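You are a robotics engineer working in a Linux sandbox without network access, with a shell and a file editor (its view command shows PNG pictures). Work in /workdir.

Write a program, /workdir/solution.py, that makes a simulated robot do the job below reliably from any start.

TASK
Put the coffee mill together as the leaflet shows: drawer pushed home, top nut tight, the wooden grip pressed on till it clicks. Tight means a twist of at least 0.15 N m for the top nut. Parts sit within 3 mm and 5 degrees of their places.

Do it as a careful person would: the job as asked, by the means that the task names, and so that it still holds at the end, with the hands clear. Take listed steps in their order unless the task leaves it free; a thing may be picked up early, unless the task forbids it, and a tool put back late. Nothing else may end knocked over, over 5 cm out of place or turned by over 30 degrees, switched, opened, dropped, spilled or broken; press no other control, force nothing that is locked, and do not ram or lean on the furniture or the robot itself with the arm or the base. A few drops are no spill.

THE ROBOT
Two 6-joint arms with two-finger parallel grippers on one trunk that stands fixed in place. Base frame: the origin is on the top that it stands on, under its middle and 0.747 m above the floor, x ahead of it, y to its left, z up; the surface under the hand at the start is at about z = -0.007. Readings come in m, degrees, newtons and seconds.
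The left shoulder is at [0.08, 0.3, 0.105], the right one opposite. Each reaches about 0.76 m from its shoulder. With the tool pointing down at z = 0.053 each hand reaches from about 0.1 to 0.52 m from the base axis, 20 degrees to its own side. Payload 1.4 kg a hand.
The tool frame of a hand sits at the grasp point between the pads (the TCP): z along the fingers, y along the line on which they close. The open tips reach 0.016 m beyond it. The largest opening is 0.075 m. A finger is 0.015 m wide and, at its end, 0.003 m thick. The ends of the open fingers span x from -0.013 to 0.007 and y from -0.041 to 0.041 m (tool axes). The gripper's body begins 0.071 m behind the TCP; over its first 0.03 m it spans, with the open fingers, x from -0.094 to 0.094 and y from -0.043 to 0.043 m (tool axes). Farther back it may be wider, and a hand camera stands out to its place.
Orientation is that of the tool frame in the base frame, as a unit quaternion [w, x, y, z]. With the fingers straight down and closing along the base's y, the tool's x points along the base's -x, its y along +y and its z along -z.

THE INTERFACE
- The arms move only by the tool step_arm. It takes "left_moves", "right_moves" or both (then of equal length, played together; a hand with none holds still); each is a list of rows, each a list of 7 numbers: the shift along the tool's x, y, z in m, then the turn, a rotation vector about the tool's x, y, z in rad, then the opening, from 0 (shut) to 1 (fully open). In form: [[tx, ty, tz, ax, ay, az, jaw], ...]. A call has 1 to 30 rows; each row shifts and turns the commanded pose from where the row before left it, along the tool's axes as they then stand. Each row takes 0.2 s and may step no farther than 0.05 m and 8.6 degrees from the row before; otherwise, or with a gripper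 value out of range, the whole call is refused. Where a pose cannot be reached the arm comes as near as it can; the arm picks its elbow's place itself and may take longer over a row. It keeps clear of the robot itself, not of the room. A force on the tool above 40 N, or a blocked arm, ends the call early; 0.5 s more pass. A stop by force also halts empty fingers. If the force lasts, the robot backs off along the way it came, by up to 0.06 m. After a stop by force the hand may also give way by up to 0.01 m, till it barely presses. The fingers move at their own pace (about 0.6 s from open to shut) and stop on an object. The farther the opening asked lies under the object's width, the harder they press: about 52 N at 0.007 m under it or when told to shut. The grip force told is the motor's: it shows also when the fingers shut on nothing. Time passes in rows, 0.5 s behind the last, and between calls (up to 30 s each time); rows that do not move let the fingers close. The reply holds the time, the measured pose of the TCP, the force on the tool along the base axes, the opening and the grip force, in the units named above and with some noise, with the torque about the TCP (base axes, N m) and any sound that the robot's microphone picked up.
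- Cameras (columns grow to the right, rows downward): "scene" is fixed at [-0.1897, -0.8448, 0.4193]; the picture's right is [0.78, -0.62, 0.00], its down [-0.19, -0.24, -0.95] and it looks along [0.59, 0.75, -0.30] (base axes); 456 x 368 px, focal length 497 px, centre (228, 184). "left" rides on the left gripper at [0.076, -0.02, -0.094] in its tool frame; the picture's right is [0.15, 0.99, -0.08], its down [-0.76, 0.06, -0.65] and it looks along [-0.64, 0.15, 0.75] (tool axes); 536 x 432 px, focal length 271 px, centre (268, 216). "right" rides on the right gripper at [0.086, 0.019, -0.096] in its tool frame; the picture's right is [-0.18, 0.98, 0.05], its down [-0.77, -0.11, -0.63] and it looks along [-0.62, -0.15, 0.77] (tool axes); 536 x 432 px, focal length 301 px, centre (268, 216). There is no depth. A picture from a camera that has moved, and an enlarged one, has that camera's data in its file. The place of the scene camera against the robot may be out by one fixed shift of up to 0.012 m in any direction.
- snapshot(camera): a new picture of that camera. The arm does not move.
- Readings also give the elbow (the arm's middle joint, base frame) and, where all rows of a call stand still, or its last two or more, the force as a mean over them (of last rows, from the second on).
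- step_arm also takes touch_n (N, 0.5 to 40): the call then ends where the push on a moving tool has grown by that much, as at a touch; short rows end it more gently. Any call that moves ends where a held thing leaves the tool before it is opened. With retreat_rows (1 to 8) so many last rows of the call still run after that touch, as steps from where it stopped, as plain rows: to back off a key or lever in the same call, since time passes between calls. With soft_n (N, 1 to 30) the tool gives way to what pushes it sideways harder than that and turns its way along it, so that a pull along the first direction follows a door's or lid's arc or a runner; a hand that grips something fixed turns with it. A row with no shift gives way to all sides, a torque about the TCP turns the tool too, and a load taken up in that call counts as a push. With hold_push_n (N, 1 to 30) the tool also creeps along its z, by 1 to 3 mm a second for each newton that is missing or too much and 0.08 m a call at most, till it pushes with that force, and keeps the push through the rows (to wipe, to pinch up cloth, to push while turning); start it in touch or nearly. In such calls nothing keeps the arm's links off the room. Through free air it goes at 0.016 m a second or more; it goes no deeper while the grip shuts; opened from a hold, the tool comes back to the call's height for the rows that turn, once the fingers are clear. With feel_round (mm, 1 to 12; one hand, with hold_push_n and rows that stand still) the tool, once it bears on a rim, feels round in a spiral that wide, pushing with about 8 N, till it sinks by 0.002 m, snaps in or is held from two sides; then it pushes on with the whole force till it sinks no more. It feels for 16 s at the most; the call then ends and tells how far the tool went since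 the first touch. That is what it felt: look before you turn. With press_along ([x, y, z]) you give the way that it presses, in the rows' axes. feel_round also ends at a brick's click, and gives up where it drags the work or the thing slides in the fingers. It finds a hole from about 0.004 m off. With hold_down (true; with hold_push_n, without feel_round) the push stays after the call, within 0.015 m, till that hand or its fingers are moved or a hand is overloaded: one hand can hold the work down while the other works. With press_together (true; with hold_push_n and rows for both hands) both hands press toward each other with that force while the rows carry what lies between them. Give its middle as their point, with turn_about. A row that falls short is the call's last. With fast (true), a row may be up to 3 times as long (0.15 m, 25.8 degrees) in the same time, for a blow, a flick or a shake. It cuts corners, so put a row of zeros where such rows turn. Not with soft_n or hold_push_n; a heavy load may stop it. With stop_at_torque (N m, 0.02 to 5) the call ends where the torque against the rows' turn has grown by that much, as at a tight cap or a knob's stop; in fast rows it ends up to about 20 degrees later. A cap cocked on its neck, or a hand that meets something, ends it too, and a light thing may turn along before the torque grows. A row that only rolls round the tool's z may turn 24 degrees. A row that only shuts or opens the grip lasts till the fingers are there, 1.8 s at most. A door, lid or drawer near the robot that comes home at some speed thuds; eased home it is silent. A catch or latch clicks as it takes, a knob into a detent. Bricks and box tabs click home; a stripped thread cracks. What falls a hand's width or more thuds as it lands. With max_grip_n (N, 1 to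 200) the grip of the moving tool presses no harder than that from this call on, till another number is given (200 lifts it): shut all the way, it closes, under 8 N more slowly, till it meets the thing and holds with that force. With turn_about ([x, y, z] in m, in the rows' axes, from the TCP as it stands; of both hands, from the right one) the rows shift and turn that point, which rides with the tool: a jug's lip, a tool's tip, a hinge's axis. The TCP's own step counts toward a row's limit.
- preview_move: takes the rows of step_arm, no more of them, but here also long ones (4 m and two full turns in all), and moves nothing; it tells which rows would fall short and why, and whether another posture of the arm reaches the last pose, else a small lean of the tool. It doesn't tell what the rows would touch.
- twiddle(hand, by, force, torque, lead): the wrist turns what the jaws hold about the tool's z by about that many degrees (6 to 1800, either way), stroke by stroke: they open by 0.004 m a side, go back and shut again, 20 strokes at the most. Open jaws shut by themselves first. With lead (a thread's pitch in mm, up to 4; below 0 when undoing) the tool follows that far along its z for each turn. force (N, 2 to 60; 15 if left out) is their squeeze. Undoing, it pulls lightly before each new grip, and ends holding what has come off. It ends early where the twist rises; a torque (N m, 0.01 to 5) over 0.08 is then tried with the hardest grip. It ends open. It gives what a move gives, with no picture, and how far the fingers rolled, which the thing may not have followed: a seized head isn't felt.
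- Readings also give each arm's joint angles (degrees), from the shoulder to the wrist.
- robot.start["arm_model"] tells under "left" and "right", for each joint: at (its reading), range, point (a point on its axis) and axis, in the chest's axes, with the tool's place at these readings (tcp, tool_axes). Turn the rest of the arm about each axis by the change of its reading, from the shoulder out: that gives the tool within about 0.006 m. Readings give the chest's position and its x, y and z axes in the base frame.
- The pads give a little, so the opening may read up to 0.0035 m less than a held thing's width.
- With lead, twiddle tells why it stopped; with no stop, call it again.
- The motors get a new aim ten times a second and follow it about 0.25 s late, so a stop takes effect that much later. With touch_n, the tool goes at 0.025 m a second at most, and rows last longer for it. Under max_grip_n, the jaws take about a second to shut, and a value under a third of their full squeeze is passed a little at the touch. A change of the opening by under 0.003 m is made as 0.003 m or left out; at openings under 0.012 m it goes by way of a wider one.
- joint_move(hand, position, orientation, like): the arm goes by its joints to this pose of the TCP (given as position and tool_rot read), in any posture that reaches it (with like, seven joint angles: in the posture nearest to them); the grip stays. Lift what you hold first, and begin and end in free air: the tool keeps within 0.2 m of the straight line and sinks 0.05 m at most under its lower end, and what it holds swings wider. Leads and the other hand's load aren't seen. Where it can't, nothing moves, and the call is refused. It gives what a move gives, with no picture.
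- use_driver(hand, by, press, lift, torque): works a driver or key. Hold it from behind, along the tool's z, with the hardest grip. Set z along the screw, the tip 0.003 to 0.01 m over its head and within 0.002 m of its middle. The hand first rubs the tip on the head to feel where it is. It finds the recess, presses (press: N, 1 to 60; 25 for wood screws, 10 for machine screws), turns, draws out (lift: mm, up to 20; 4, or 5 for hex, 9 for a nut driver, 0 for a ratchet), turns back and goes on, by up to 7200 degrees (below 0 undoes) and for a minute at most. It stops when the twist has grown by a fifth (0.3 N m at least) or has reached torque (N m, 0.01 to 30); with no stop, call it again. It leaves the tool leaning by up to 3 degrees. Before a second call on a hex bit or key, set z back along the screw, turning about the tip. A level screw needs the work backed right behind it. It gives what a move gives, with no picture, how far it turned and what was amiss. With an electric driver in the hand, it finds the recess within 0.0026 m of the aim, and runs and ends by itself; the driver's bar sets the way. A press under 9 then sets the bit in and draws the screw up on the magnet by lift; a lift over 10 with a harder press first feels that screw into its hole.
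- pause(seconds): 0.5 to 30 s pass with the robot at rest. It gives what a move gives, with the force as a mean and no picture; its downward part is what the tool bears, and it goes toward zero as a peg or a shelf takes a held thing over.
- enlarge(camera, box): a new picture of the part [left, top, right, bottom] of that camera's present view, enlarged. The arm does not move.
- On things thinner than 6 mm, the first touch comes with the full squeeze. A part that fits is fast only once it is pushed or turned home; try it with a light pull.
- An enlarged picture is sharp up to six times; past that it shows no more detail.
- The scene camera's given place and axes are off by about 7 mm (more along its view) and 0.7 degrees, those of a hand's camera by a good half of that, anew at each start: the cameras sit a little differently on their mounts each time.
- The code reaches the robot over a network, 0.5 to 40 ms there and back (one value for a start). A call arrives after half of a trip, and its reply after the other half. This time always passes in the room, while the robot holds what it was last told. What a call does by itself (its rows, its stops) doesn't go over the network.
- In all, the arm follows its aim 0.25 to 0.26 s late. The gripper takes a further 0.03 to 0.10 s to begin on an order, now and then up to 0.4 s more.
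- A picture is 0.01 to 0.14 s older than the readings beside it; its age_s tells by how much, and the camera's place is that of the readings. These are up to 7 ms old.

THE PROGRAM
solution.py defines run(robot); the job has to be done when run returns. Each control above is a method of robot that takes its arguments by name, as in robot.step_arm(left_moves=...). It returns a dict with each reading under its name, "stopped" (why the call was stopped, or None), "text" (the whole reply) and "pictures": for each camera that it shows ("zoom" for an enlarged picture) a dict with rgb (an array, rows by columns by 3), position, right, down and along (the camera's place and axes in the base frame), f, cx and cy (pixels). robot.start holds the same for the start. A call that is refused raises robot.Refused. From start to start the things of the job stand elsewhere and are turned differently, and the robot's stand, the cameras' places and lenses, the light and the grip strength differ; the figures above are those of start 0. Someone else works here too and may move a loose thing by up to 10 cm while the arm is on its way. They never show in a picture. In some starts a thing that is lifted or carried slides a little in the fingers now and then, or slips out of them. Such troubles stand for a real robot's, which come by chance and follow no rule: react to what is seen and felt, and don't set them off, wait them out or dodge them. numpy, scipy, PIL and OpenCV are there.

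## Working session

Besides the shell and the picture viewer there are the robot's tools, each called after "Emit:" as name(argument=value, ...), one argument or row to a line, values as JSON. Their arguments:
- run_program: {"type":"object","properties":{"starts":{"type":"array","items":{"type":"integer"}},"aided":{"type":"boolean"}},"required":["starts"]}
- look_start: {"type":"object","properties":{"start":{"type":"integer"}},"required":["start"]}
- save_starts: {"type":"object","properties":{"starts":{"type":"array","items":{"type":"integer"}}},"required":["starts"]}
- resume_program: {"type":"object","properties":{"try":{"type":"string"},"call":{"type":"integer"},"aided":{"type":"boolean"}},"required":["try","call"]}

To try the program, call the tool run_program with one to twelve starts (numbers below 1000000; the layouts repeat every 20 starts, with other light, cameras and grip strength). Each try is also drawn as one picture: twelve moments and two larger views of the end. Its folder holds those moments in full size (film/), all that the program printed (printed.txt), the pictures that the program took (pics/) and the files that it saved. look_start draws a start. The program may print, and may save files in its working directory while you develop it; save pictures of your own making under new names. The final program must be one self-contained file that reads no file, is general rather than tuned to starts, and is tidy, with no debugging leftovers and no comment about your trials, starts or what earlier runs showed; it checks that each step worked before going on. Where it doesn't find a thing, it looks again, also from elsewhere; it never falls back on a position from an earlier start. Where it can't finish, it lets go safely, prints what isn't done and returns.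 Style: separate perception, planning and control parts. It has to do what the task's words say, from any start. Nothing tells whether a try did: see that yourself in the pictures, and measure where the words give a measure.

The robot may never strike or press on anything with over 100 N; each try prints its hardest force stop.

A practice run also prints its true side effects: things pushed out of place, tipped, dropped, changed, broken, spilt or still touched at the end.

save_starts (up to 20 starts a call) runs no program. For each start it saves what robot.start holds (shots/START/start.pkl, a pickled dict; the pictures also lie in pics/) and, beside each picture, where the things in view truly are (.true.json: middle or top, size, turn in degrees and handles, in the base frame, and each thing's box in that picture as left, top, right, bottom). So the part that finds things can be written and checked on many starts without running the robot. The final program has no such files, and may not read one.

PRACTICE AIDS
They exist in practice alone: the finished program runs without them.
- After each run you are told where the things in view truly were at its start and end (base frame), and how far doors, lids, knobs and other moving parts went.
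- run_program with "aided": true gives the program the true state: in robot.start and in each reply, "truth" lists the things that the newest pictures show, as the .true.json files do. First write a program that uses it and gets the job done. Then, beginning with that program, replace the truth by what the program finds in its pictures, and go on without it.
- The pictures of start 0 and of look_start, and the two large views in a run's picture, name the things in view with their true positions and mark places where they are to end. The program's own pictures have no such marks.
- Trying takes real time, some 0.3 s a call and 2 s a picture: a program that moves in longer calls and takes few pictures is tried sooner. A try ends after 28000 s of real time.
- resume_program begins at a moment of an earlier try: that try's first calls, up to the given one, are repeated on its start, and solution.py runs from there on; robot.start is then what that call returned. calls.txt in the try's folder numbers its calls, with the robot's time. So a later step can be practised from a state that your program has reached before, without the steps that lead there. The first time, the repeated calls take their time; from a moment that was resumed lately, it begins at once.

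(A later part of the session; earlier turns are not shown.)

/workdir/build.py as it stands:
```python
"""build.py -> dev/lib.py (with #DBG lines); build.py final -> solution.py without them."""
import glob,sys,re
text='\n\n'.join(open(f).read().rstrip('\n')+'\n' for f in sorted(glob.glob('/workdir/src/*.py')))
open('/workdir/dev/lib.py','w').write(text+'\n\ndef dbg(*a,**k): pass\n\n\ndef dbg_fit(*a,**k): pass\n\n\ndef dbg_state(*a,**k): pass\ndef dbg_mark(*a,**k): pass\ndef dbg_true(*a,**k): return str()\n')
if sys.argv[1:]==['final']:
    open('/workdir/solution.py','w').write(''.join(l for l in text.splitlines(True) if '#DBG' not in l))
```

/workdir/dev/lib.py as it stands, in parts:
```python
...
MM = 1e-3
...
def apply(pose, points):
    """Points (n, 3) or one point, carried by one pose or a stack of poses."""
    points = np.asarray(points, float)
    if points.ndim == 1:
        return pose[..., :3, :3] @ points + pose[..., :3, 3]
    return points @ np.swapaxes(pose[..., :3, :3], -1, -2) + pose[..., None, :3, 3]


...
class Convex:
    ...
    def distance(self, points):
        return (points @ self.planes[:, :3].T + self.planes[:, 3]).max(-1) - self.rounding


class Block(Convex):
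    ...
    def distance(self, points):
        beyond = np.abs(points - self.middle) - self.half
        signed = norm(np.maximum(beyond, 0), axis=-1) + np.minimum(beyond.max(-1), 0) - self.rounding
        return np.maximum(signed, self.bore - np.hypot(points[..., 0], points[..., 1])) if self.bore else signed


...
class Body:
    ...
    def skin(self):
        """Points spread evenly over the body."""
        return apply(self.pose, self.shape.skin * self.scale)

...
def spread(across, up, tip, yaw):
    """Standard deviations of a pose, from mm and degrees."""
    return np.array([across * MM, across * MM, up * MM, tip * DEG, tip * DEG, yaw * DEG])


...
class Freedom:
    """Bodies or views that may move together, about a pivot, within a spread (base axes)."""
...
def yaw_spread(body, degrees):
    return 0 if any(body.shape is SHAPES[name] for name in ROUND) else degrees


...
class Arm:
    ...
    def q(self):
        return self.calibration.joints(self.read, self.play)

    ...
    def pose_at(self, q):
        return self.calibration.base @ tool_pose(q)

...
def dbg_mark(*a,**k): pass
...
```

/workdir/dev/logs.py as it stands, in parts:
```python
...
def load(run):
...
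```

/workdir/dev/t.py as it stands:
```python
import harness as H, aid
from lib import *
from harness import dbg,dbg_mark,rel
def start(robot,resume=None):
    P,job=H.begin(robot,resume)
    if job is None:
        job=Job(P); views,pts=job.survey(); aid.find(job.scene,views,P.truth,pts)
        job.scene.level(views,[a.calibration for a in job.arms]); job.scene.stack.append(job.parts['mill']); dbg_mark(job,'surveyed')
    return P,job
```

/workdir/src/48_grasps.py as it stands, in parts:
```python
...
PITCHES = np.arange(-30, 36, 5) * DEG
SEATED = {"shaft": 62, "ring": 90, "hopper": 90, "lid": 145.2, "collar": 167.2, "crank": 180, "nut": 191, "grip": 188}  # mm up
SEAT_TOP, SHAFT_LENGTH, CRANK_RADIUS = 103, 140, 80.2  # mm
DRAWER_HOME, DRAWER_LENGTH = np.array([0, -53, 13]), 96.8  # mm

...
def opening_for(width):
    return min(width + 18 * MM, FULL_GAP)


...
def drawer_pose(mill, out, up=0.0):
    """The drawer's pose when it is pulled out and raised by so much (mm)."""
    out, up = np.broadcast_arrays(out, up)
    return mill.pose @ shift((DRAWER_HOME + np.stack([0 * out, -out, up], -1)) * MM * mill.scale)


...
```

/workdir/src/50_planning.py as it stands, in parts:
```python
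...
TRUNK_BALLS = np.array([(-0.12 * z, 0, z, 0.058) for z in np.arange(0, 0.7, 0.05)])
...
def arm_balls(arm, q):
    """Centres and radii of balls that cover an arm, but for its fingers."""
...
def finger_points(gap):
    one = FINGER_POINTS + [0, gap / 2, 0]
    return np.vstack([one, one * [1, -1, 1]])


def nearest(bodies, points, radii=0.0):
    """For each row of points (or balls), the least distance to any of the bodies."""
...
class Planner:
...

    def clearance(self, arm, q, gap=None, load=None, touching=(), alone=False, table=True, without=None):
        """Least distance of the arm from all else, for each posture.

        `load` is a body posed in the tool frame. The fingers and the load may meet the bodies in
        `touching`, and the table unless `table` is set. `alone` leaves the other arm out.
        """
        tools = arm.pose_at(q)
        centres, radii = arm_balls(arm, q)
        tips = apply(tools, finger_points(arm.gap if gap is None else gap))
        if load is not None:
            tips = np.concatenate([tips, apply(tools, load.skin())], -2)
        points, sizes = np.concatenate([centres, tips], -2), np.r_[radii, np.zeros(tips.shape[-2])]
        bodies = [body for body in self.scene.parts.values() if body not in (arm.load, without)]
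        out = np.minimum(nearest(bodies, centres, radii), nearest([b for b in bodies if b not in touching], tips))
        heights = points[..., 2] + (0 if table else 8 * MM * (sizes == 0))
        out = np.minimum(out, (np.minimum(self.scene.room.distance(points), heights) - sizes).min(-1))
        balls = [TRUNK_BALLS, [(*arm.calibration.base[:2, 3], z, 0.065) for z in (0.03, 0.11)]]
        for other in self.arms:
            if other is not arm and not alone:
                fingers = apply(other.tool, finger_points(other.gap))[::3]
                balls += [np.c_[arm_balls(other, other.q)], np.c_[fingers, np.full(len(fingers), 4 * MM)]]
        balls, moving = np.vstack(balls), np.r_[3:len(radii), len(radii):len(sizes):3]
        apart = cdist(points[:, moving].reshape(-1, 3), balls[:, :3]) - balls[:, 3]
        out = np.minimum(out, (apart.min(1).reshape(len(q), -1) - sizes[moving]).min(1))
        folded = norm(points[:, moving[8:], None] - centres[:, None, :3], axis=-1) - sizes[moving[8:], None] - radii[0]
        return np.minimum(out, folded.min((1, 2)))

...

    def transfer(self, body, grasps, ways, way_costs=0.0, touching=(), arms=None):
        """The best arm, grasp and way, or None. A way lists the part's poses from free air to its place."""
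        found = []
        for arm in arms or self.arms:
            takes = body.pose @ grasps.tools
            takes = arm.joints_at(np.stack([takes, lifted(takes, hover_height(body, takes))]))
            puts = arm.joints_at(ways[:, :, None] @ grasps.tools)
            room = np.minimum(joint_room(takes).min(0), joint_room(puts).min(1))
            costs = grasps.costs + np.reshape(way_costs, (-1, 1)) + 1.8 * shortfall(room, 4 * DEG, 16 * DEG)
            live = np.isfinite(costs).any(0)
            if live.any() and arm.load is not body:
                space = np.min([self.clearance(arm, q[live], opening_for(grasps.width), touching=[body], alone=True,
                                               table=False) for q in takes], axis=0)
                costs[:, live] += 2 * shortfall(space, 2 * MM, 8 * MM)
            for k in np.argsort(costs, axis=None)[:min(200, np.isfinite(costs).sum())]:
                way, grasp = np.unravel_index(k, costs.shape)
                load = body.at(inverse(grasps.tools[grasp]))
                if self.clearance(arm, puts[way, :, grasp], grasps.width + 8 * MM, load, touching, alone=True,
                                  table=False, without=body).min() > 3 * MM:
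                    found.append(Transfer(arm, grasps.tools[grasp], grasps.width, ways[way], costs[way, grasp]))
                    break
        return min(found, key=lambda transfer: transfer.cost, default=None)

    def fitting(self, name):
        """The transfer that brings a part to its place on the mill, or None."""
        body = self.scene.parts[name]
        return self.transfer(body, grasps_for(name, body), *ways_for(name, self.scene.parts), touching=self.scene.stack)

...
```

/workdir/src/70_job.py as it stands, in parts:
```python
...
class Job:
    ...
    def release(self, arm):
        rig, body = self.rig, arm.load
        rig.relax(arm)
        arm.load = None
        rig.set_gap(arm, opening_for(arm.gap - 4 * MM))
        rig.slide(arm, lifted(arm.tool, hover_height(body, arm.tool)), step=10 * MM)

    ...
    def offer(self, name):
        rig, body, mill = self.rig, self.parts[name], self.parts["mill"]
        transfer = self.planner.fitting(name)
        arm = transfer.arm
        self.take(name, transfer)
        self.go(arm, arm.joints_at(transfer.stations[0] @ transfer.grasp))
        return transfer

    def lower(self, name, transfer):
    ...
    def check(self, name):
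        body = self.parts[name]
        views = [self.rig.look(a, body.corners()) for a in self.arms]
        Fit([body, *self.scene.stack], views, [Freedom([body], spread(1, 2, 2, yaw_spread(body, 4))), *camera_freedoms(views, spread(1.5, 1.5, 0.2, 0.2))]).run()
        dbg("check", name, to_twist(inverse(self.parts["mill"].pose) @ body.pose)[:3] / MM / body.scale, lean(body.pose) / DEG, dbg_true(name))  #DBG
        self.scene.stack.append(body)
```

```bash
cd /workdir && ./lg 020 0 trim
```

```text
120 take drawer left .17 [-36.7 -17.5 139.8 62.9 30.2 99.7 -22.3 -13.7 124.1 57.9 27.6 64.6 -39.9 -3.2 126.1 37.4 22.8 45.8]
120 viewpoint -5.95
122 r at [157.5 71.1 274.7] miss [.9 -1. 4.2] dq [0 -.6 .1 -.5 .5 -.8] F [2.2 4. 4.7] gap .0
123 l at [171. 164.9 69.4] miss [3.5 .5 1.8] dq [.4 -.3 -.4 -.1 -.5 -.2] F [4.2 -.3 1.7] gap 74.4
124 fit f0124_1_drawer drawer .84 | [-1.1 .5 -.1 .3 -.2 .2]
125 l at [167.5 164.9 63.4] miss [1.3 -.1 .6] dq [.3 -.1 -.1 0 .1 .5] F [3.3 .8 1.7] gap 74.4
126 l at [167.5 164.5 40.1] miss [1.3 -.3 1.2] dq [.1 -.2 -.2 0 0 .1] F [1.7 1.6 2.6] gap 74.4
127 l at [167.1 164.8 36.6] miss [.7 -.2 .3] dq [0 -.4 .1 -.2 -.1 .1] F [-2.6 .6 0] gap 74.4
128 l at [167.6 164.8 36.7] miss [.5 0 0] dq [0 .1 -.1 0 -.1 0] F [-1.3 -.6 -.1] gap 56.4
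128 gap 56.40 56.64
129 l at [170.4 163.3 67.4] miss [2.8 -1.5 -1.1] dq [.2 .4 0 -.7 0 .2] F [-1.3 -1. -3.2] gap 56.4
130 fit f0130_2_drawer drawer .90 | [-.1 .6 -.2 0 .1 -.1]
131 l at [266.3 174.7 94.] miss [.2 3.3 .4] dq [.3 -.4 .1 .3 -.7 .4] F [-1.9 -1.2 2.6] gap 56.4
132 l at [268.2 171.7 54.2] miss [1.5 -.4 1.5] dq [.1 .5 -.7 .5 0 -.1] F [.1 1.7 2.5] gap 56.4
134 fit f0134_3_drawer_mill drawer .88 mill .67 | [0 0 -.1 -.2 0 0] [-.1 .6 -.9 -.2 .2 .1] [.3 .3 -.4 -.1 0 .2]
139 fit f0139_4_drawer_mill drawer .86 mill .70 | [0 0 0 0 0 0] [.7 .1 0 -.1 0 .1] [.8 .2 -.3 -.1 -.1 .2]
140 l at [267.6 163.2 49.9] miss [-.2 1.2 -.3] dq [.4 0 0 .2 .2 .4] F [-.9 1.4 -.8] gap 56.4
142 l at [267.7 151.1 50.8] miss [.1 2. .7] dq [.5 .1 -.3 .7 .1 .5] F [-3.8 2.7 -2.3] gap 56.4
142 out 90.09 88
143 l at [267.8 123.5 51.1] miss [.1 2.4 .9] dq [.1 -.1 -.3 .7 -.5 .3] F [-4.4 3.4 -1.9] gap 56.4
143 out 62.77 60
144 l at [267.2 94.8 51.5] miss [-.6 9.6 1.2] dq [.5 -.5 -.3 2.3 -1.4 .3] F [-4.5 8. 1.2] gap 56.4
144 out 34.85 24.00
145 l at [266.9 94.9 51.8] miss [-.3 .1 .3] dq [0 -.1 0 .1 0 0] F [-2.5 2.3 -2.1] gap 56.4
146 l at [266.8 95. 51.9] miss [-.1 .1 .1] dq [0 0 0 0 0 0] F [-2.8 .9 -1.3] gap 70.5
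147 l at [270.2 92.9 83.6] miss [3.4 -2.1 .7] dq [.1 .2 -.2 -.7 0 0] F [-1.1 -.5 -3.1] gap 70.5
147 MARK in
149 fit f0149_5_drawer_mill drawer .64 mill .56 | [.5 3.2 -3.7 -1.7 -.2 -.3] [.1 2.8 0 .1 .1 0] [1.3 2.1 -1.4 .1 0 .2]
149 TRUE drawer c=[0 -52. 29.5] yaw 0 tilt 0 z [11. 46.] 38.18
150 l at [269. 150.6 42.2] miss [2.1 -1.3 1.9] dq [0 .2 -.5 0 .1 -.3] F [4.6 -1.5 .8] gap 5.5
151 l at [266.8 135.6 33.9] miss [.4 -1.1 1.3] dq [-.1 -.3 .1 -.4 .1 -.1] F [-1.1 1.4 .8] gap 5.5
154 l at [267.8 108.2 33.3] miss [.8 1.2 .8] dq [.1 .1 -.5 .9 -.4 .2] F [0 1.9 1.4] gap 5.5
155 l at [267.6 94.1 32.8] miss [.5 1.1 .2] dq [-.1 -.1 -.2 .4 -.7 -.4] F [-2.6 4. -1.] gap 5.5
156 l at [266.6 90.6 31.4] miss [-.5 3.6 -1.1] dq [.4 .2 -.3 1.2 -.3 -.2] F [-2.9 6.3 -1.5] gap 5.5
157 l at [268.5 121.5 53.] miss [1.5 -.5 .6] dq [.1 .1 -.1 -.3 .1 -.2] F [-.7 -2.4 -4.2] gap 5.5
159 fit f0159_6_drawer_mill drawer .51 mill .32 | [-.4 -3. .3 -.2 0 1.8] [-.5 1.6 .4 0 0 -.1] [.7 -.2 -.4 0 0 0]
159 TRUE drawer c=[0 -13. 29.5] yaw 0 tilt 0 z [11. 46.] -3.00
159 MARK pushed
159 take shaft right .00 [23.2 12.9 95.8 46.7 17.4 32.9 52.3 10.3 72.9 69.7 -12. -19.7 52.4 7. 89.6 56.2 -12. -19.6]
159 viewpoint -.67
160 l at [190 152.9 226.1] miss [-.3 -.3 1.6] dq [.2 -.4 .1 -.2 .5 0] F [-1.1 -3.1 -3.5] gap .0
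161 r at [431.1 -168.7 184.] miss [1.2 .1 6.] dq [-.4 -.8 0 -.5 -.6 .5] F [-3.8 -1. -2.2] gap 27.9
162 fit f0162_7_shaft_holder shaft .82 holder .91 | [.2 -.9 .7 .1 0 0] [-.6 .2 -.5 -.1 .4 -1.6]
164 r at [427.7 -169.7 116.9] miss [-2.5 -.7 -1.4] dq [-.2 0 0 .7 -.5 .4] F [5.9 2.1 2.] gap 27.9
168 r at [429.4 -168.7 115.2] miss [-.1 .3 -.1] dq [0 0 0 0 -.1 0] F [-.4 -.7 .3] gap 8.6
168 gap 8.60 9.57
169 r at [427.4 -167.7 177.1] miss [-2. 1. -1.] dq [0 -.4 .6 -.2 -.6 -.1] F [-5.9 -1.6 -5.7] gap 8.6
170 fit f0170_8_shaft shaft .81 | [.6 -.4 -.5 .3 .5 1.]
171 r at [264.3 6.2 225.8] miss [-2.5 -3.3 0] dq [-.3 -.1 -.1 1. -.6 .2] F [.5 -.8 1.5] gap 8.6
171 MARK offer shaft
173 fit f0173_9_shaft_mill shaft .76 mill .77 | [-.2 -.2 .2 -.1 -.2 1.] [-1.1 -6.6 -.2 .1 -.2 .9] [-.4 -.7 -1.1 -.1 0 0]
174 r at [263.4 1.8 216.1] miss [-.8 .4 -2.3] dq [0 .5 -.3 .5 -.3 .2] F [4.1 5.2 3.] gap 8.6
179 fit f0179_10_shaft_mill shaft .75 mill .77 | [-.1 -.4 .2 .1 -.1 .6] [.1 .3 .2 .1 -.1 -.1] [-.1 -.7 -.8 0 0 -.1]
180 r at [263.6 .9 185.] miss [-1.3 -1.1 1.8] dq [0 -.1 -.4 .6 -.1 .3] F [4.2 3. 3.3] gap 8.6
182 r at [266.8 4.1 173.1] miss [-.2 -.1 2.2] dq [0 -.4 0 -.1 0 0] F [-1.1 -1.7 -.2] gap 8.6
182 gate [-.1 -.3 -3.8] TRUE shaft c=[-1. -1. 134.5] yaw 178 tilt 2 z [63. 204.]
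183 r at [265.2 2.1 167.9] miss [.2 .2 2.2] dq [0 .2 -.7 .6 0 .1] F [3.8 3.2 4.5] gap 8.6
183 down [.1 .1 -2.8]
184 r at [265.4 1.7 167.8] miss [.2 -.5 -.1] dq [-.1 -.1 .2 -.2 0 0] F [-1.6 -1.7 -2.8] gap 8.6
185 r at [265.2 1.5 167.8] miss [-.1 -.1 0] dq [0 0 0 0 0 0] F [-1.9 -.6 -2.6] gap 22.6
186 r at [269.8 3.1 237.8] miss [4.6 1.6 7.] dq [-.5 -.6 -.3 -1.2 -.3 -.1] F [-4.7 -3.6 -5.9] gap 22.6
188 fit f0188_11_shaft_mill shaft .86 mill .79 drawer .00 | [-.5 .3 .3 .2 0 -1.9] [-.3 -1. -.3 .2 0 -.1] [.1 .4 -.5 .2 0 -.1]
188 check shaft [0 0 59.3] .34 TRUE shaft c=[0 0 129.5] yaw 178 tilt 0 z [59. 199.]
188 MARK shaft
```

```bash
cd /workdir && python3 - <<'E'
p='/workdir/src/50_planning.py'; s=open(p).read()
a=s.index("    def clearance("); b=s.index("        balls = [TRUNK_BALLS")
s=s[:a]+'''    def clearance(self, arm, q, gap=None, load=None, part=None):
        """Least distance of the arm from all else, for each posture; `load` is a body posed in the tool frame.

        With `part`, the hand is about to take or place that part: the fingers may then come close to things,
        the load may touch what it goes on, and the other arm is taken to make way.
        """
        tools = arm.pose_at(q)
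        centres, radii = arm_balls(arm, q)
        tips = apply(tools, finger_points(arm.gap if gap is None else gap))
        bodies = [body for body in self.scene.parts.values() if body not in (arm.load, part)]
        slack = 0 if part is None else 3 * MM
        out = np.minimum(nearest(bodies + [part] * (load is None and slack > 0), centres, radii),
                         nearest(bodies, tips) + slack)
        if load is not None:
            carried = apply(tools, load.skin())
            out = np.minimum(out, nearest([b for b in bodies if not slack or b not in self.scene.stack], carried))
            tips = np.concatenate([tips, carried], -2)
        points, sizes = np.concatenate([centres, tips], -2), np.r_[radii, np.zeros(tips.shape[-2])]
        heights = points[..., 2] + 3 * slack * (sizes == 0)
        out = np.minimum(out, (np.minimum(self.scene.room.distance(points), heights) - sizes).min(-1))
'''+s[b:]
s=s.replace("if other is not arm and not alone:","if other is not arm and part is None:")
s=s.replace('''self.clearance(arm, q[live], opening_for(grasps.width), touching=[body], alone=True,
                                               table=False) for q in takes], axis=0)''','''self.clearance(arm, q[live], opening_for(grasps.width), part=body) for q in takes], axis=0)''')
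s=s.replace('''grasps.width + 8 * MM, load, touching, alone=True,
                                  table=False, without=body).min() > 3 * MM:''','''grasps.width + 8 * MM, load, body).min() > 3 * MM:''')
s=s.replace("way_costs=0.0, touching=(), arms=None","way_costs=0.0, arms=None").replace(", touching=self.scene.stack)",")")
open(p,'w').write(s)
p='/workdir/src/48_grasps.py'; s=open(p).read()
s=s.replace('"shaft": 62,','"shaft": 59,').replace('"crank": 180, "nut": 191, "grip": 188','"crank": 178, "nut": 189, "grip": 186').replace("[0, -53, 13]","[0, -53, 12]")
open(p,'w').write(s)
p='/workdir/src/70_job.py'; s=open(p).read()
s=s.replace("[Freedom([body], spread(1, 2, 2, yaw_spread(body, 4))), *","[Freedom([body], spread(1, 2, 2, yaw_spread(body, 4))), Freedom([*self.scene.stack, body], spread(2, 0, 0, 1)), *")
open(p,'w').write(s)
E
python3 build.py
cat > solution.py <<'E'
import sys; sys.path.insert(0,'/workdir/dev')
from t import *
def run(robot):
    P,job=start(robot,(20,188)); job.parts['drawer'].pose=drawer_pose(job.parts['mill'],0)
    for n in ('ring','hopper','lid','collar','crank'):
        job.tr=job.offer(n); dbg_mark(job,'offer '+n); job.lower(n,job.tr); job.release(job.tr.arm); job.check(n); dbg_mark(job,n)
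E
tail -2 runs/020_start6/calls.txt
```

```text
187 246.7 s enlarge
188 246.8 s enlarge
```

Emit:
resume_program(
  try="020_start6",
  call=188,
  aided=true,
)

```text
start 6: the program crashed; ended at 406 s after 120 calls; force stops 0; side effects: cm shaft is still touched; picture: runs/021_start6/film.png
truly, at the start (base frame, m): mill body middle [0.405, -0.061, 0.05], turned 104.0 degrees; mill drawer middle [0.291, 0.072, 0.016], turned 104.0 degrees; burr shaft middle [0.437, -0.176, 0.074], turned -90.0 degrees; ring burr middle [0.29, -0.121, 0.009], turned 105.0 degrees; copper hopper middle [0.425, 0.227, 0.029], turned 52.0 degrees; hopper lid middle [0.427, 0.08, 0.01], turned -22.0 degrees; thrust collar middle [0.228, -0.128, 0.004], turned -95.0 degrees; crank middle [0.354, -0.302, 0.013], turned -141.0 degrees; top nut middle [0.199, -0.227, 0.008], turned 174.0 degrees; crank grip middle [0.128, -0.162, 0.011], turned -174.0 degrees; tube cap middle [0.397, 0.321, 0.007], turned -55.0 degrees; tube cap middle [0.301, 0.371, 0.007], turned -130.0 degrees; burr holder middle [0.437, -0.176, 0.011], turned -82.0 degrees; tube cap middle [0.394, 0.44, 0.007], turned -88.0 degrees; tube cap middle [0.329, 0.438, 0.007], turned -88.0 degrees; tube cap middle [0.469, 0.464, 0.007], turned -58.0 degrees
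truly, at the end (base frame, m): mill body middle [0.287, 0.011, 0.05], turned 169.0 degrees; mill drawer middle [0.29, 0.024, 0.028], turned 169.0 degrees; burr shaft middle [0.279, -0.15, 0.268], turned 176.0 degrees; ring burr middle [0.295, -0.125, 0.254], turned 131.0 degrees; copper hopper middle [0.267, -0.001, 0.127], turned -59.0 degrees; hopper lid middle [0.273, 0.001, 0.171], turned 46.0 degrees; thrust collar middle [0.228, -0.128, 0.004], turned -95.0 degrees; crank middle [0.354, -0.302, 0.013], turned -141.0 degrees; top nut middle [0.199, -0.227, 0.008], turned 174.0 degrees; crank grip middle [0.128, -0.162, 0.011], turned -174.0 degrees; burr holder middle [0.434, -0.176, 0.011], turned -82.0 degrees; leaflet middle [0.627, -0.018, 0.123], turned -88.0 degrees; tube cap middle [0.397, 0.321, 0.007], turned -55.0 degrees; tube cap middle [0.301, 0.371, 0.007], turned -130.0 degrees
Traceback (most recent call last):
  File "solution.py", line 6, in run
    job.tr=job.offer(n); dbg_mark(job,'offer '+n); job.lower(n,job.tr); job.release(job.tr.arm); job.check(n); dbg_mark(job,n)
           ~~~~~~~~~^^^
  File "/workdir/dev/lib.py", line 1721, in offer
    arm = transfer.arm
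          ^^^^^^^^^^^^
AttributeError: 'NoneType' object has no attribute 'arm'
```

```bash
cd /workdir && ./lg 021 0 'trim| +[lr] at|viewp'
```

```text
188 take ring right 2.40 [13.7 2.3 137.5 34.1 -29.4 104.4 78. -.4 96.4 61. 38.2 -89.4 74.8 17.8 95.8 65.9 29. -91.5]
192 fit f0192_1_ring ring .79 | [.1 -.2 .2 0 -.1 -.5]
201 gap 39.40 41.08
203 fit f0203_2_ring ring .79 | [-.2 .7 .2 .2 -.1 .1]
205 MARK offer ring
210 fit f0210_3_ring_mill ring .76 mill .83 | [.1 -.1 .5 .5 .2 -.1] [.4 -.3 0 .1 0 .1] [.1 -1.5 -.8 0 -.1 0]
212 fit f0212_4_ring_mill ring .77 mill .85 | [0 0 -.2 .6 0 -.4] [-.4 -1.4 -.4 -.1 .1 0] [0 -2.4 -1.2 0 0 -.1]
225 gate [.3 .8 -4.5] TRUE ring c=[0 0 108.5] yaw -179 tilt 3 z [96. 120]
226 down [1.7 1. 1.2]
231 fit f0231_5_ring_mill ring .80 mill .91 drawer .00 shaft .74 | [-1.1 -.9 -1.2 -.9 .9 .7] [.1 1.8 0 0 0 -.1] [.1 -1.7 -1.7 0 0 0] [-.1 .6 -.3 .1 .1 -.1]
231 check ring [-.7 0 89.7] .15 TRUE ring c=[0 0 100.5] yaw -179 tilt 0 z [89. 110]
231 MARK ring
231 take hopper left .02 [-22.3 21.8 94.1 53.9 -33.2 -70.8 -61.7 3.4 69.9 72.1 -1.1 -2.5 -61.9 -4.3 105.9 43.8 -1.3 -2.7]
235 fit f0235_6_hopper hopper .81 | [.6 .6 .3 -.1 0 0]
239 gap 3.60 1.99
241 fit f0241_7_hopper hopper .90 | [.9 -1.1 .4 .7 .2 0]
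242 MARK offer hopper
244 fit f0244_8_hopper_shaft hopper .86 shaft .04 | [0 0 0 -.2 .2 0] [-.9 -.2 0 0 .1 0] [0 0 0 -.1 -.3 0] [.3 -1.1 .5 0 .1 -.1]
248 fit f0248_9_hopper_shaft hopper .87 shaft .10 | [-.1 .1 0 0 .1 0] [.5 .7 .4 0 0 0] [0 0 0 -.1 .1 0] [.4 -.8 -.6 .1 .1 -.1]
261 gate [-.1 .2 -5.2] TRUE hopper c=[15.2 12. 185.5] yaw 134 tilt 3 z [152. 218.]
262 down [-.4 2.9 41.4]
263 down [-2.7 3.6 17.7]
264 down [.5 -1.2 11.5]
269 fit f0269_10_hopper_mill hopper .17 mill .07 drawer .00 shaft .18 ring .00 | [0 .6 -3. -1.1 1.4 0] [1.5 1.2 0 0 0 .2] [-1.2 .4 0 0 0 0] [.4 -1. .7 0 -.1 -.1]
269 check hopper [-.4 .9 98.9] 2.53 TRUE hopper c=[18.9 13.8 128.5] yaw 133 tilt 16 z [85. 170]
269 MARK hopper
269 take lid left .33 [-24. 33.9 83. 62.2 30.2 86.9 -55.9 5.3 74.8 71. -5.6 -10.8 -56. 1.1 94.3 55.7 -5.7 -10.9]
272 fit f0272_11_lid lid .89 | [-.1 .4 .1 0 0 0]
276 gap 21.80 22.73
278 fit f0278_12_lid lid .83 | [-.4 .5 1. -.1 .1 0]
279 MARK offer lid
281 fit f0281_13_lid_shaft lid .73 shaft .06 | [.1 0 -.1 .1 .1 0] [-.2 -.8 .9 0 0 0] [0 0 .1 .7 0 .2] [.7 .4 -.8 0 0 -.1]
287 fit f0287_14_lid_shaft lid .77 shaft .07 | [0 0 0 0 0 0] [-.2 -.2 -.2 0 0 0] [0 0 0 .2 -.1 0] [.7 .5 .2 -.1 0 -.1]
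300 gate [.1 -1. -5.8] TRUE lid c=[12.8 13.6 202.5] yaw -123 tilt 2 z [189. 215.]
301 down [-.1 2.6 22.3]
302 down [.2 1.5 17.1]
303 down [3.4 -3.6 16.1]
308 fit f0308_15_lid_mill lid .34 mill .11 drawer .00 shaft .17 ring .02 hopper .13 | [.3 .6 1. 5.2 -6.4 0] [-1.2 -.1 0 0 0 .1] [.1 -.6 1.8 -.1 .1 0] [.6 .6 1.9 .1 0 0]
308 check lid [-4.3 3.1 163.5] 9.11 TRUE lid c=[11.8 13.4 172.5] yaw -123 tilt 16 z [148. 197.]
308 MARK lid
```

```bash
cd /workdir && wc -l src/*.py dev/*.py && cat solution.py
```

```text
    18 src/00_head.py
   158 src/10_geometry.py
   187 src/20_solids.py
    46 src/21_shapes.py
    14 src/22_gripper.py
   221 src/30_calibration.py
   201 src/32_fit.py
    36 src/40_scene.py
    29 src/42_tracking.py
   124 src/48_grasps.py
   275 src/50_planning.py
   245 src/60_control.py
   185 src/70_job.py
    35 dev/aid.py
    67 dev/ba0.py
    29 dev/draw.py
    42 dev/ex1.py
    63 dev/ex2.py
    37 dev/ex3.py
    30 dev/ex4.py
    26 dev/ex5.py
    16 dev/ex6.py
    60 dev/harness.py
    43 dev/kin.py
  1774 dev/lib.py
    19 dev/logs.py
     9 dev/t.py
  3989 total
import sys; sys.path.insert(0,'/workdir/dev')
from t import *
def run(robot):
    P,job=start(robot,(20,188)); job.parts['drawer'].pose=drawer_pose(job.parts['mill'],0)
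    for n in ('ring','hopper','lid','collar','crank'):
        job.tr=job.offer(n); dbg_mark(job,'offer '+n); job.lower(n,job.tr); job.release(job.tr.arm); job.check(n); dbg_mark(job,n)
```

```bash
cd /workdir && cat src/70_job.py
```

```text
SURVEY = np.array([
    [0, 0, 80, 75, 0, 0], [40, -25, 100, 80, 15, 80], [35, -25, 110, 80, -50, 100], [5, -10, 105, 75, -40, 105],
    [5, -30, 115, 75, -60, 100], [-50, -20, 65, 80, -30, 105], [-65, -20, 110, 75, -60, 75], [-25, -10, 95, 45, 0, 0],
    [60, -15, 95, 75, 10, -65], [50, -20, 75, 80, -5, -105], [45, -35, 110, 75, -5, -110], [55, -30, 105, 80, 20, -90],
    [40, -10, 95, 75, 40, -95], [50, 15, 70, 75, 45, -105], [40, -5, 45, 75, 60, -105], [-5, 10, 75, 80, 50, -100],
    [-5, -15, 90, 80, 60, -100], [-20, -35, 110, 75, 50, -100], [-25, -25, 100, 80, 15, -105],
    [15, -35, 120, 80, 30, -105], [50, -35, 125, 65, 60, -90], [45, 0, 100, 40, 50, -100]]) * DEG


def mirrored(arm, q):
    """The left arm's joint angles, or their mirror image for the right arm."""
    sign = SIDES[arm.side]
    return q * [sign, 1, 1, 1, sign, sign]


class Job:
    def __init__(self, robot):
        self.rig, self.scene = Rig(robot), Scene()
        self.arms, self.parts = list(self.rig.arms.values()), self.scene.parts
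        self.planner = Planner(self.scene, self.arms)

    def survey(self):
        rig, views = self.rig, []
        views += [rig.look(arm) for arm in self.arms]
        rig.travel({arm: [arm.joints_at(lifted(arm.tool, 0.035) @ turn(1, -4 * DEG))] for arm in self.arms})
        for count, q in enumerate(SURVEY):
            for arm in self.arms:
                arm.opening = FULL_GAP * (count < 2)
            rig.travel({arm: [mirrored(arm, q)] for arm in self.arms})
            views += [rig.look(arm) for arm in self.arms]
        return views, calibrate(views)

    def go(self, arm, q):
        self.rig.travel({arm: self.planner.route(arm, q)})

    def watch(self, transfer, body):
        """Takes the idle arm out of the way, to where its camera sees the part's place from another side."""
        arm, helper = transfer.arm, self.rig.other(transfer.arm)
        tools = np.concatenate([[body.pose], transfer.stations]) @ transfer.grasp
        q = arm.joints_at(tools)
        swept = arm_balls(arm, np.vstack([np.linspace(q[0], q[1], 6), q[2:]]))[0].reshape(-1, 3)
        points = body.at(transfer.stations[max(len(transfer.stations) - 2, 0)]).skin()[:12]
        own = unit((tools[-1] @ arm.calibration.mount)[:3, 3] - tools[-1, :3, 3])
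        helper.opening = 0
        self.go(helper, self.planner.viewpoint(helper, points, 0.27, 25 * DEG, lambda d: -4 * (d @ own) ** 2,
                                               self.scene.stack[:1] * (body not in self.scene.stack), swept))

    def take(self, name, transfer):
        rig, arm, body = self.rig, transfer.arm, self.parts[name]
        dbg("take", name, arm.side, transfer.cost, arm.joints_at(np.concatenate([[body.pose], transfer.stations[[0, -1]]]) @ transfer.grasp).ravel() / DEG)  #DBG
        self.watch(transfer, body)
        height = hover_height(body, body.pose @ transfer.grasp)
        arm.opening = opening_for(transfer.width)
        self.go(arm, arm.joints_at(lifted(body.pose @ transfer.grasp, height)))
        if refit_loose(self.scene, body, [rig.look(arm, body.corners())]) < 0.3:
            raise Trouble(f"the {name} isn't where it was")
        tool = body.pose @ transfer.grasp
        pad = apply(tool, PAD)
        rig.trim(arm, lifted(tool, height - 5 * MM), pad + (height - 5 * MM) * UP, spread(2, 4, 2, 2))
        rig.slide(arm, lifted(tool, 3 * MM))
        rig.trim(arm, tool, pad, spread(1.2, 1.2, 1, 1))
        rig.set_gap(arm, 0)
        dbg("gap", arm.gap / MM, transfer.width / MM)  #DBG
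        if not -4.5 * MM < arm.gap - transfer.width < 2.5 * MM:
            raise Trouble(f"the fingers missed the {name}")
        arm.load, arm.hold = body, inverse(arm.tool) @ body.pose
        arm.hold[1, 3] -= apply(inverse(arm.tool), pad)[1]
        rig.slide(arm, lifted(arm.tool, height))
        if refit_held(self.scene, arm, [rig.look(arm, body.corners())]).support() < 0.25:
            raise Trouble(f"the {name} isn't in the hand")

    def sight(self, arm, points, targets):
        views = [self.rig.look(a, points) for a in self.arms]
        return refit_held(self.scene, arm, views, [self.parts[name] for name in targets])

    def bring(self, arm, pose, point, tolerance):
        """Trims the held part to a pose; the tolerance holds at a point (mm) of the part."""
        self.rig.trim(arm, pose @ inverse(arm.hold), arm.load.at(pose).point(point), tolerance)

    def release(self, arm):
        rig, body = self.rig, arm.load
        rig.relax(arm)
        arm.load = None
        rig.set_gap(arm, opening_for(arm.gap - 4 * MM))
        rig.slide(arm, lifted(arm.tool, hover_height(body, arm.tool)), step=10 * MM)

    def carry(self, name, transfer):
        rig, arm, body = self.rig, transfer.arm, self.parts[name]
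        self.take(name, transfer)
        self.go(arm, arm.joints_at(transfer.stations[0] @ transfer.grasp))
        self.bring(arm, lifted(transfer.stations[-1], 8 * MM), (0, 0, 0), spread(3, 3, 1.5, 2))
        rig.slide(arm, lifted(transfer.stations[-1], -3 * MM) @ inverse(arm.hold), step=3 * MM)
        self.release(arm)
        body.pose = settled(body.at(aligned(body.pose, transfer.stations[-1][:3, 2])))
        refit_loose(self.scene, body, [rig.look(arm, body.corners())])

    def insert_drawer(self):
        rig, mill, drawer = self.rig, self.parts["mill"], self.parts["drawer"]
        transfer = self.planner.fitting("drawer")
        arm = transfer.arm
        out = drawer_out(mill, transfer.stations[-1])
        self.take("drawer", transfer)
        self.go(arm, arm.joints_at(transfer.stations[0] @ transfer.grasp))
        rig.slide(arm, drawer_pose(mill, 112, 3) @ inverse(arm.hold))
        for gap, tolerance in ((108, spread(2, 2, 1.5, 1.5)), (101, spread(0.8, 0.6, 0.8, 0.8))):
            self.sight(arm, np.vstack([drawer.corners(), mill.point([(-55, -53, 80), (55, -53, 80)])]), ["mill"])
            self.bring(arm, drawer_pose(mill, gap, 1.6), (0, DRAWER_LENGTH, 16), tolerance)
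        for depth in (88, 60, out):
            rig.slide(arm, drawer_pose(mill, depth, 1.2) @ inverse(arm.hold), step=4 * MM)
            dbg("out", drawer_out(mill, drawer.pose), depth)  #DBG
        self.release(arm)

    def push_drawer(self, arm):
        rig, mill, drawer = self.rig, self.parts["mill"], self.parts["drawer"]
        pusher = shift(np.array([0, -17.4, 10]) * MM) @ turn(2, -np.pi / 2) @ turn(1, 45 * DEG) @ turn(0, np.pi) @ shift([3 * MM, 0, -TIP])
        views = [rig.look(a, np.vstack([drawer.corners(), mill.corners()])) for a in self.arms]
        Fit([drawer, mill], views, [Freedom([drawer], spread(2, 2, 3, 1)), *camera_freedoms(views)]).run()
        dbg(dbg_true("drawer"), drawer_out(mill, drawer.pose))  #DBG
        arm.opening = 6 * MM
        self.go(arm, arm.joints_at(drawer_pose(mill, 55, 8) @ pusher))
        tool = drawer_pose(mill, 40) @ pusher
        rig.trim(arm, tool, tool[:3, 3], spread(1, 2, 2, 2))
        for out in (10, -4, -10):
            rig.slide(arm, drawer_pose(mill, out) @ pusher, step=3 * MM)
        rig.slide(arm, drawer_pose(mill, 25, 20) @ pusher)
        drawer.pose = drawer_pose(mill, 0)
        views = [rig.look(a, mill.corners()) for a in self.arms]
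        Fit([drawer, mill], views, [Freedom([drawer], spread(2, 1, 1, 1)), *camera_freedoms(views)]).run()
        dbg(dbg_true("drawer"), drawer_out(mill, drawer.pose))  #DBG
        self.scene.stack.append(drawer)

    def entry(self, name, transfer_yaw, above):
        """The part's pose when it is so far (mm) above the narrow place that it has to pass."""
        mouth, target, point = GATES[name]
        mill = self.parts["mill"]
        pose = mill.pose @ turn(2, transfer_yaw)
        pose[:3, 3] = self.parts[target].point(point)
        return pose @ shift([0, 0, (above - mouth) * MM * mill.scale])

    def offer(self, name):
        rig, body, mill = self.rig, self.parts[name], self.parts["mill"]
        transfer = self.planner.fitting(name)
        arm = transfer.arm
        self.take(name, transfer)
        self.go(arm, arm.joints_at(transfer.stations[0] @ transfer.grasp))
        return transfer

    def lower(self, name, transfer):
        rig, body, mill, arm = self.rig, self.parts[name], self.parts["mill"], transfer.arm
        yaw = heading((inverse(mill.pose) @ transfer.stations[-1])[:3, 0])
        mouth, target, point = GATES[name]
        for station in transfer.stations[1:-1]:
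            rig.slide(arm, station @ inverse(arm.hold))
        for above in {"shaft": (42, 2.5)}.get(name, (6, 2.5)):
            focus = np.vstack([body.corners(), self.parts[target].point(np.add(point, [(25, 25, -30), (-25, -25, -30), (25, -25, 0), (-25, 25, 0)]))])
            self.sight(arm, focus, [target])
            pose = self.entry(name, yaw, above)
            if norm(pose[:3, 3] - body.pose[:3, 3]) > 12 * MM:
                rig.slide(arm, lifted(pose, 4 * MM) @ inverse(arm.hold))
            fine = above < 3
            if fine:
                arc = arm.slopes(body.point((0, 0, mouth)))[:3, 1]
                pose = shift(np.r_[arc[:2] / arc[2] * above * MM, 0]) @ pose
            rig.trim(arm, pose @ inverse(arm.hold), body.at(pose).point((0, 0, mouth)),
                     spread(0.45, 1.5, 0.8, 1) if fine else spread(1.5, 2, 1, 1), on_arc=fine)
        swing = -8 * MM / arm.slopes(body.point((0, 0, mouth)))[2, 1]
        rig.drive({arm: np.linspace(arm.q, arm.q + SHOULDER * swing, 5)[1:]})
        dbg("gate", (body.pose - self.entry(name, yaw, 0))[:3, 3] / MM, dbg_true(name))  #DBG
        home = stacked(mill, [SEATED[name]], np.array([yaw]))[0, 0]
        if name == "grip":
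            home[:2, 3] = self.entry(name, yaw, 0)[:2, 3]
        while True:
            before = body.pose[2, 3]
            height = max(before - home[2, 3] - 20 * MM, -5 * MM)
            rig.slide(arm, lifted(home, height) @ inverse(arm.hold), step=3 * MM)
            dbg("down", (body.pose - home)[:3, 3] / MM)  #DBG
            if height < 0 or before - body.pose[2, 3] < 5 * MM:
                break

    def check(self, name):
        body = self.parts[name]
        views = [self.rig.look(a, body.corners()) for a in self.arms]
        Fit([body, *self.scene.stack], views, [Freedom([body], spread(1, 2, 2, yaw_spread(body, 4))), Freedom([*self.scene.stack, body], spread(2, 0, 0, 1)), *camera_freedoms(views, spread(1.5, 1.5, 0.2, 0.2))]).run()
        dbg("check", name, to_twist(inverse(self.parts["mill"].pose) @ body.pose)[:3] / MM / body.scale, lean(body.pose) / DEG, dbg_true(name))  #DBG
        self.scene.stack.append(body)
```

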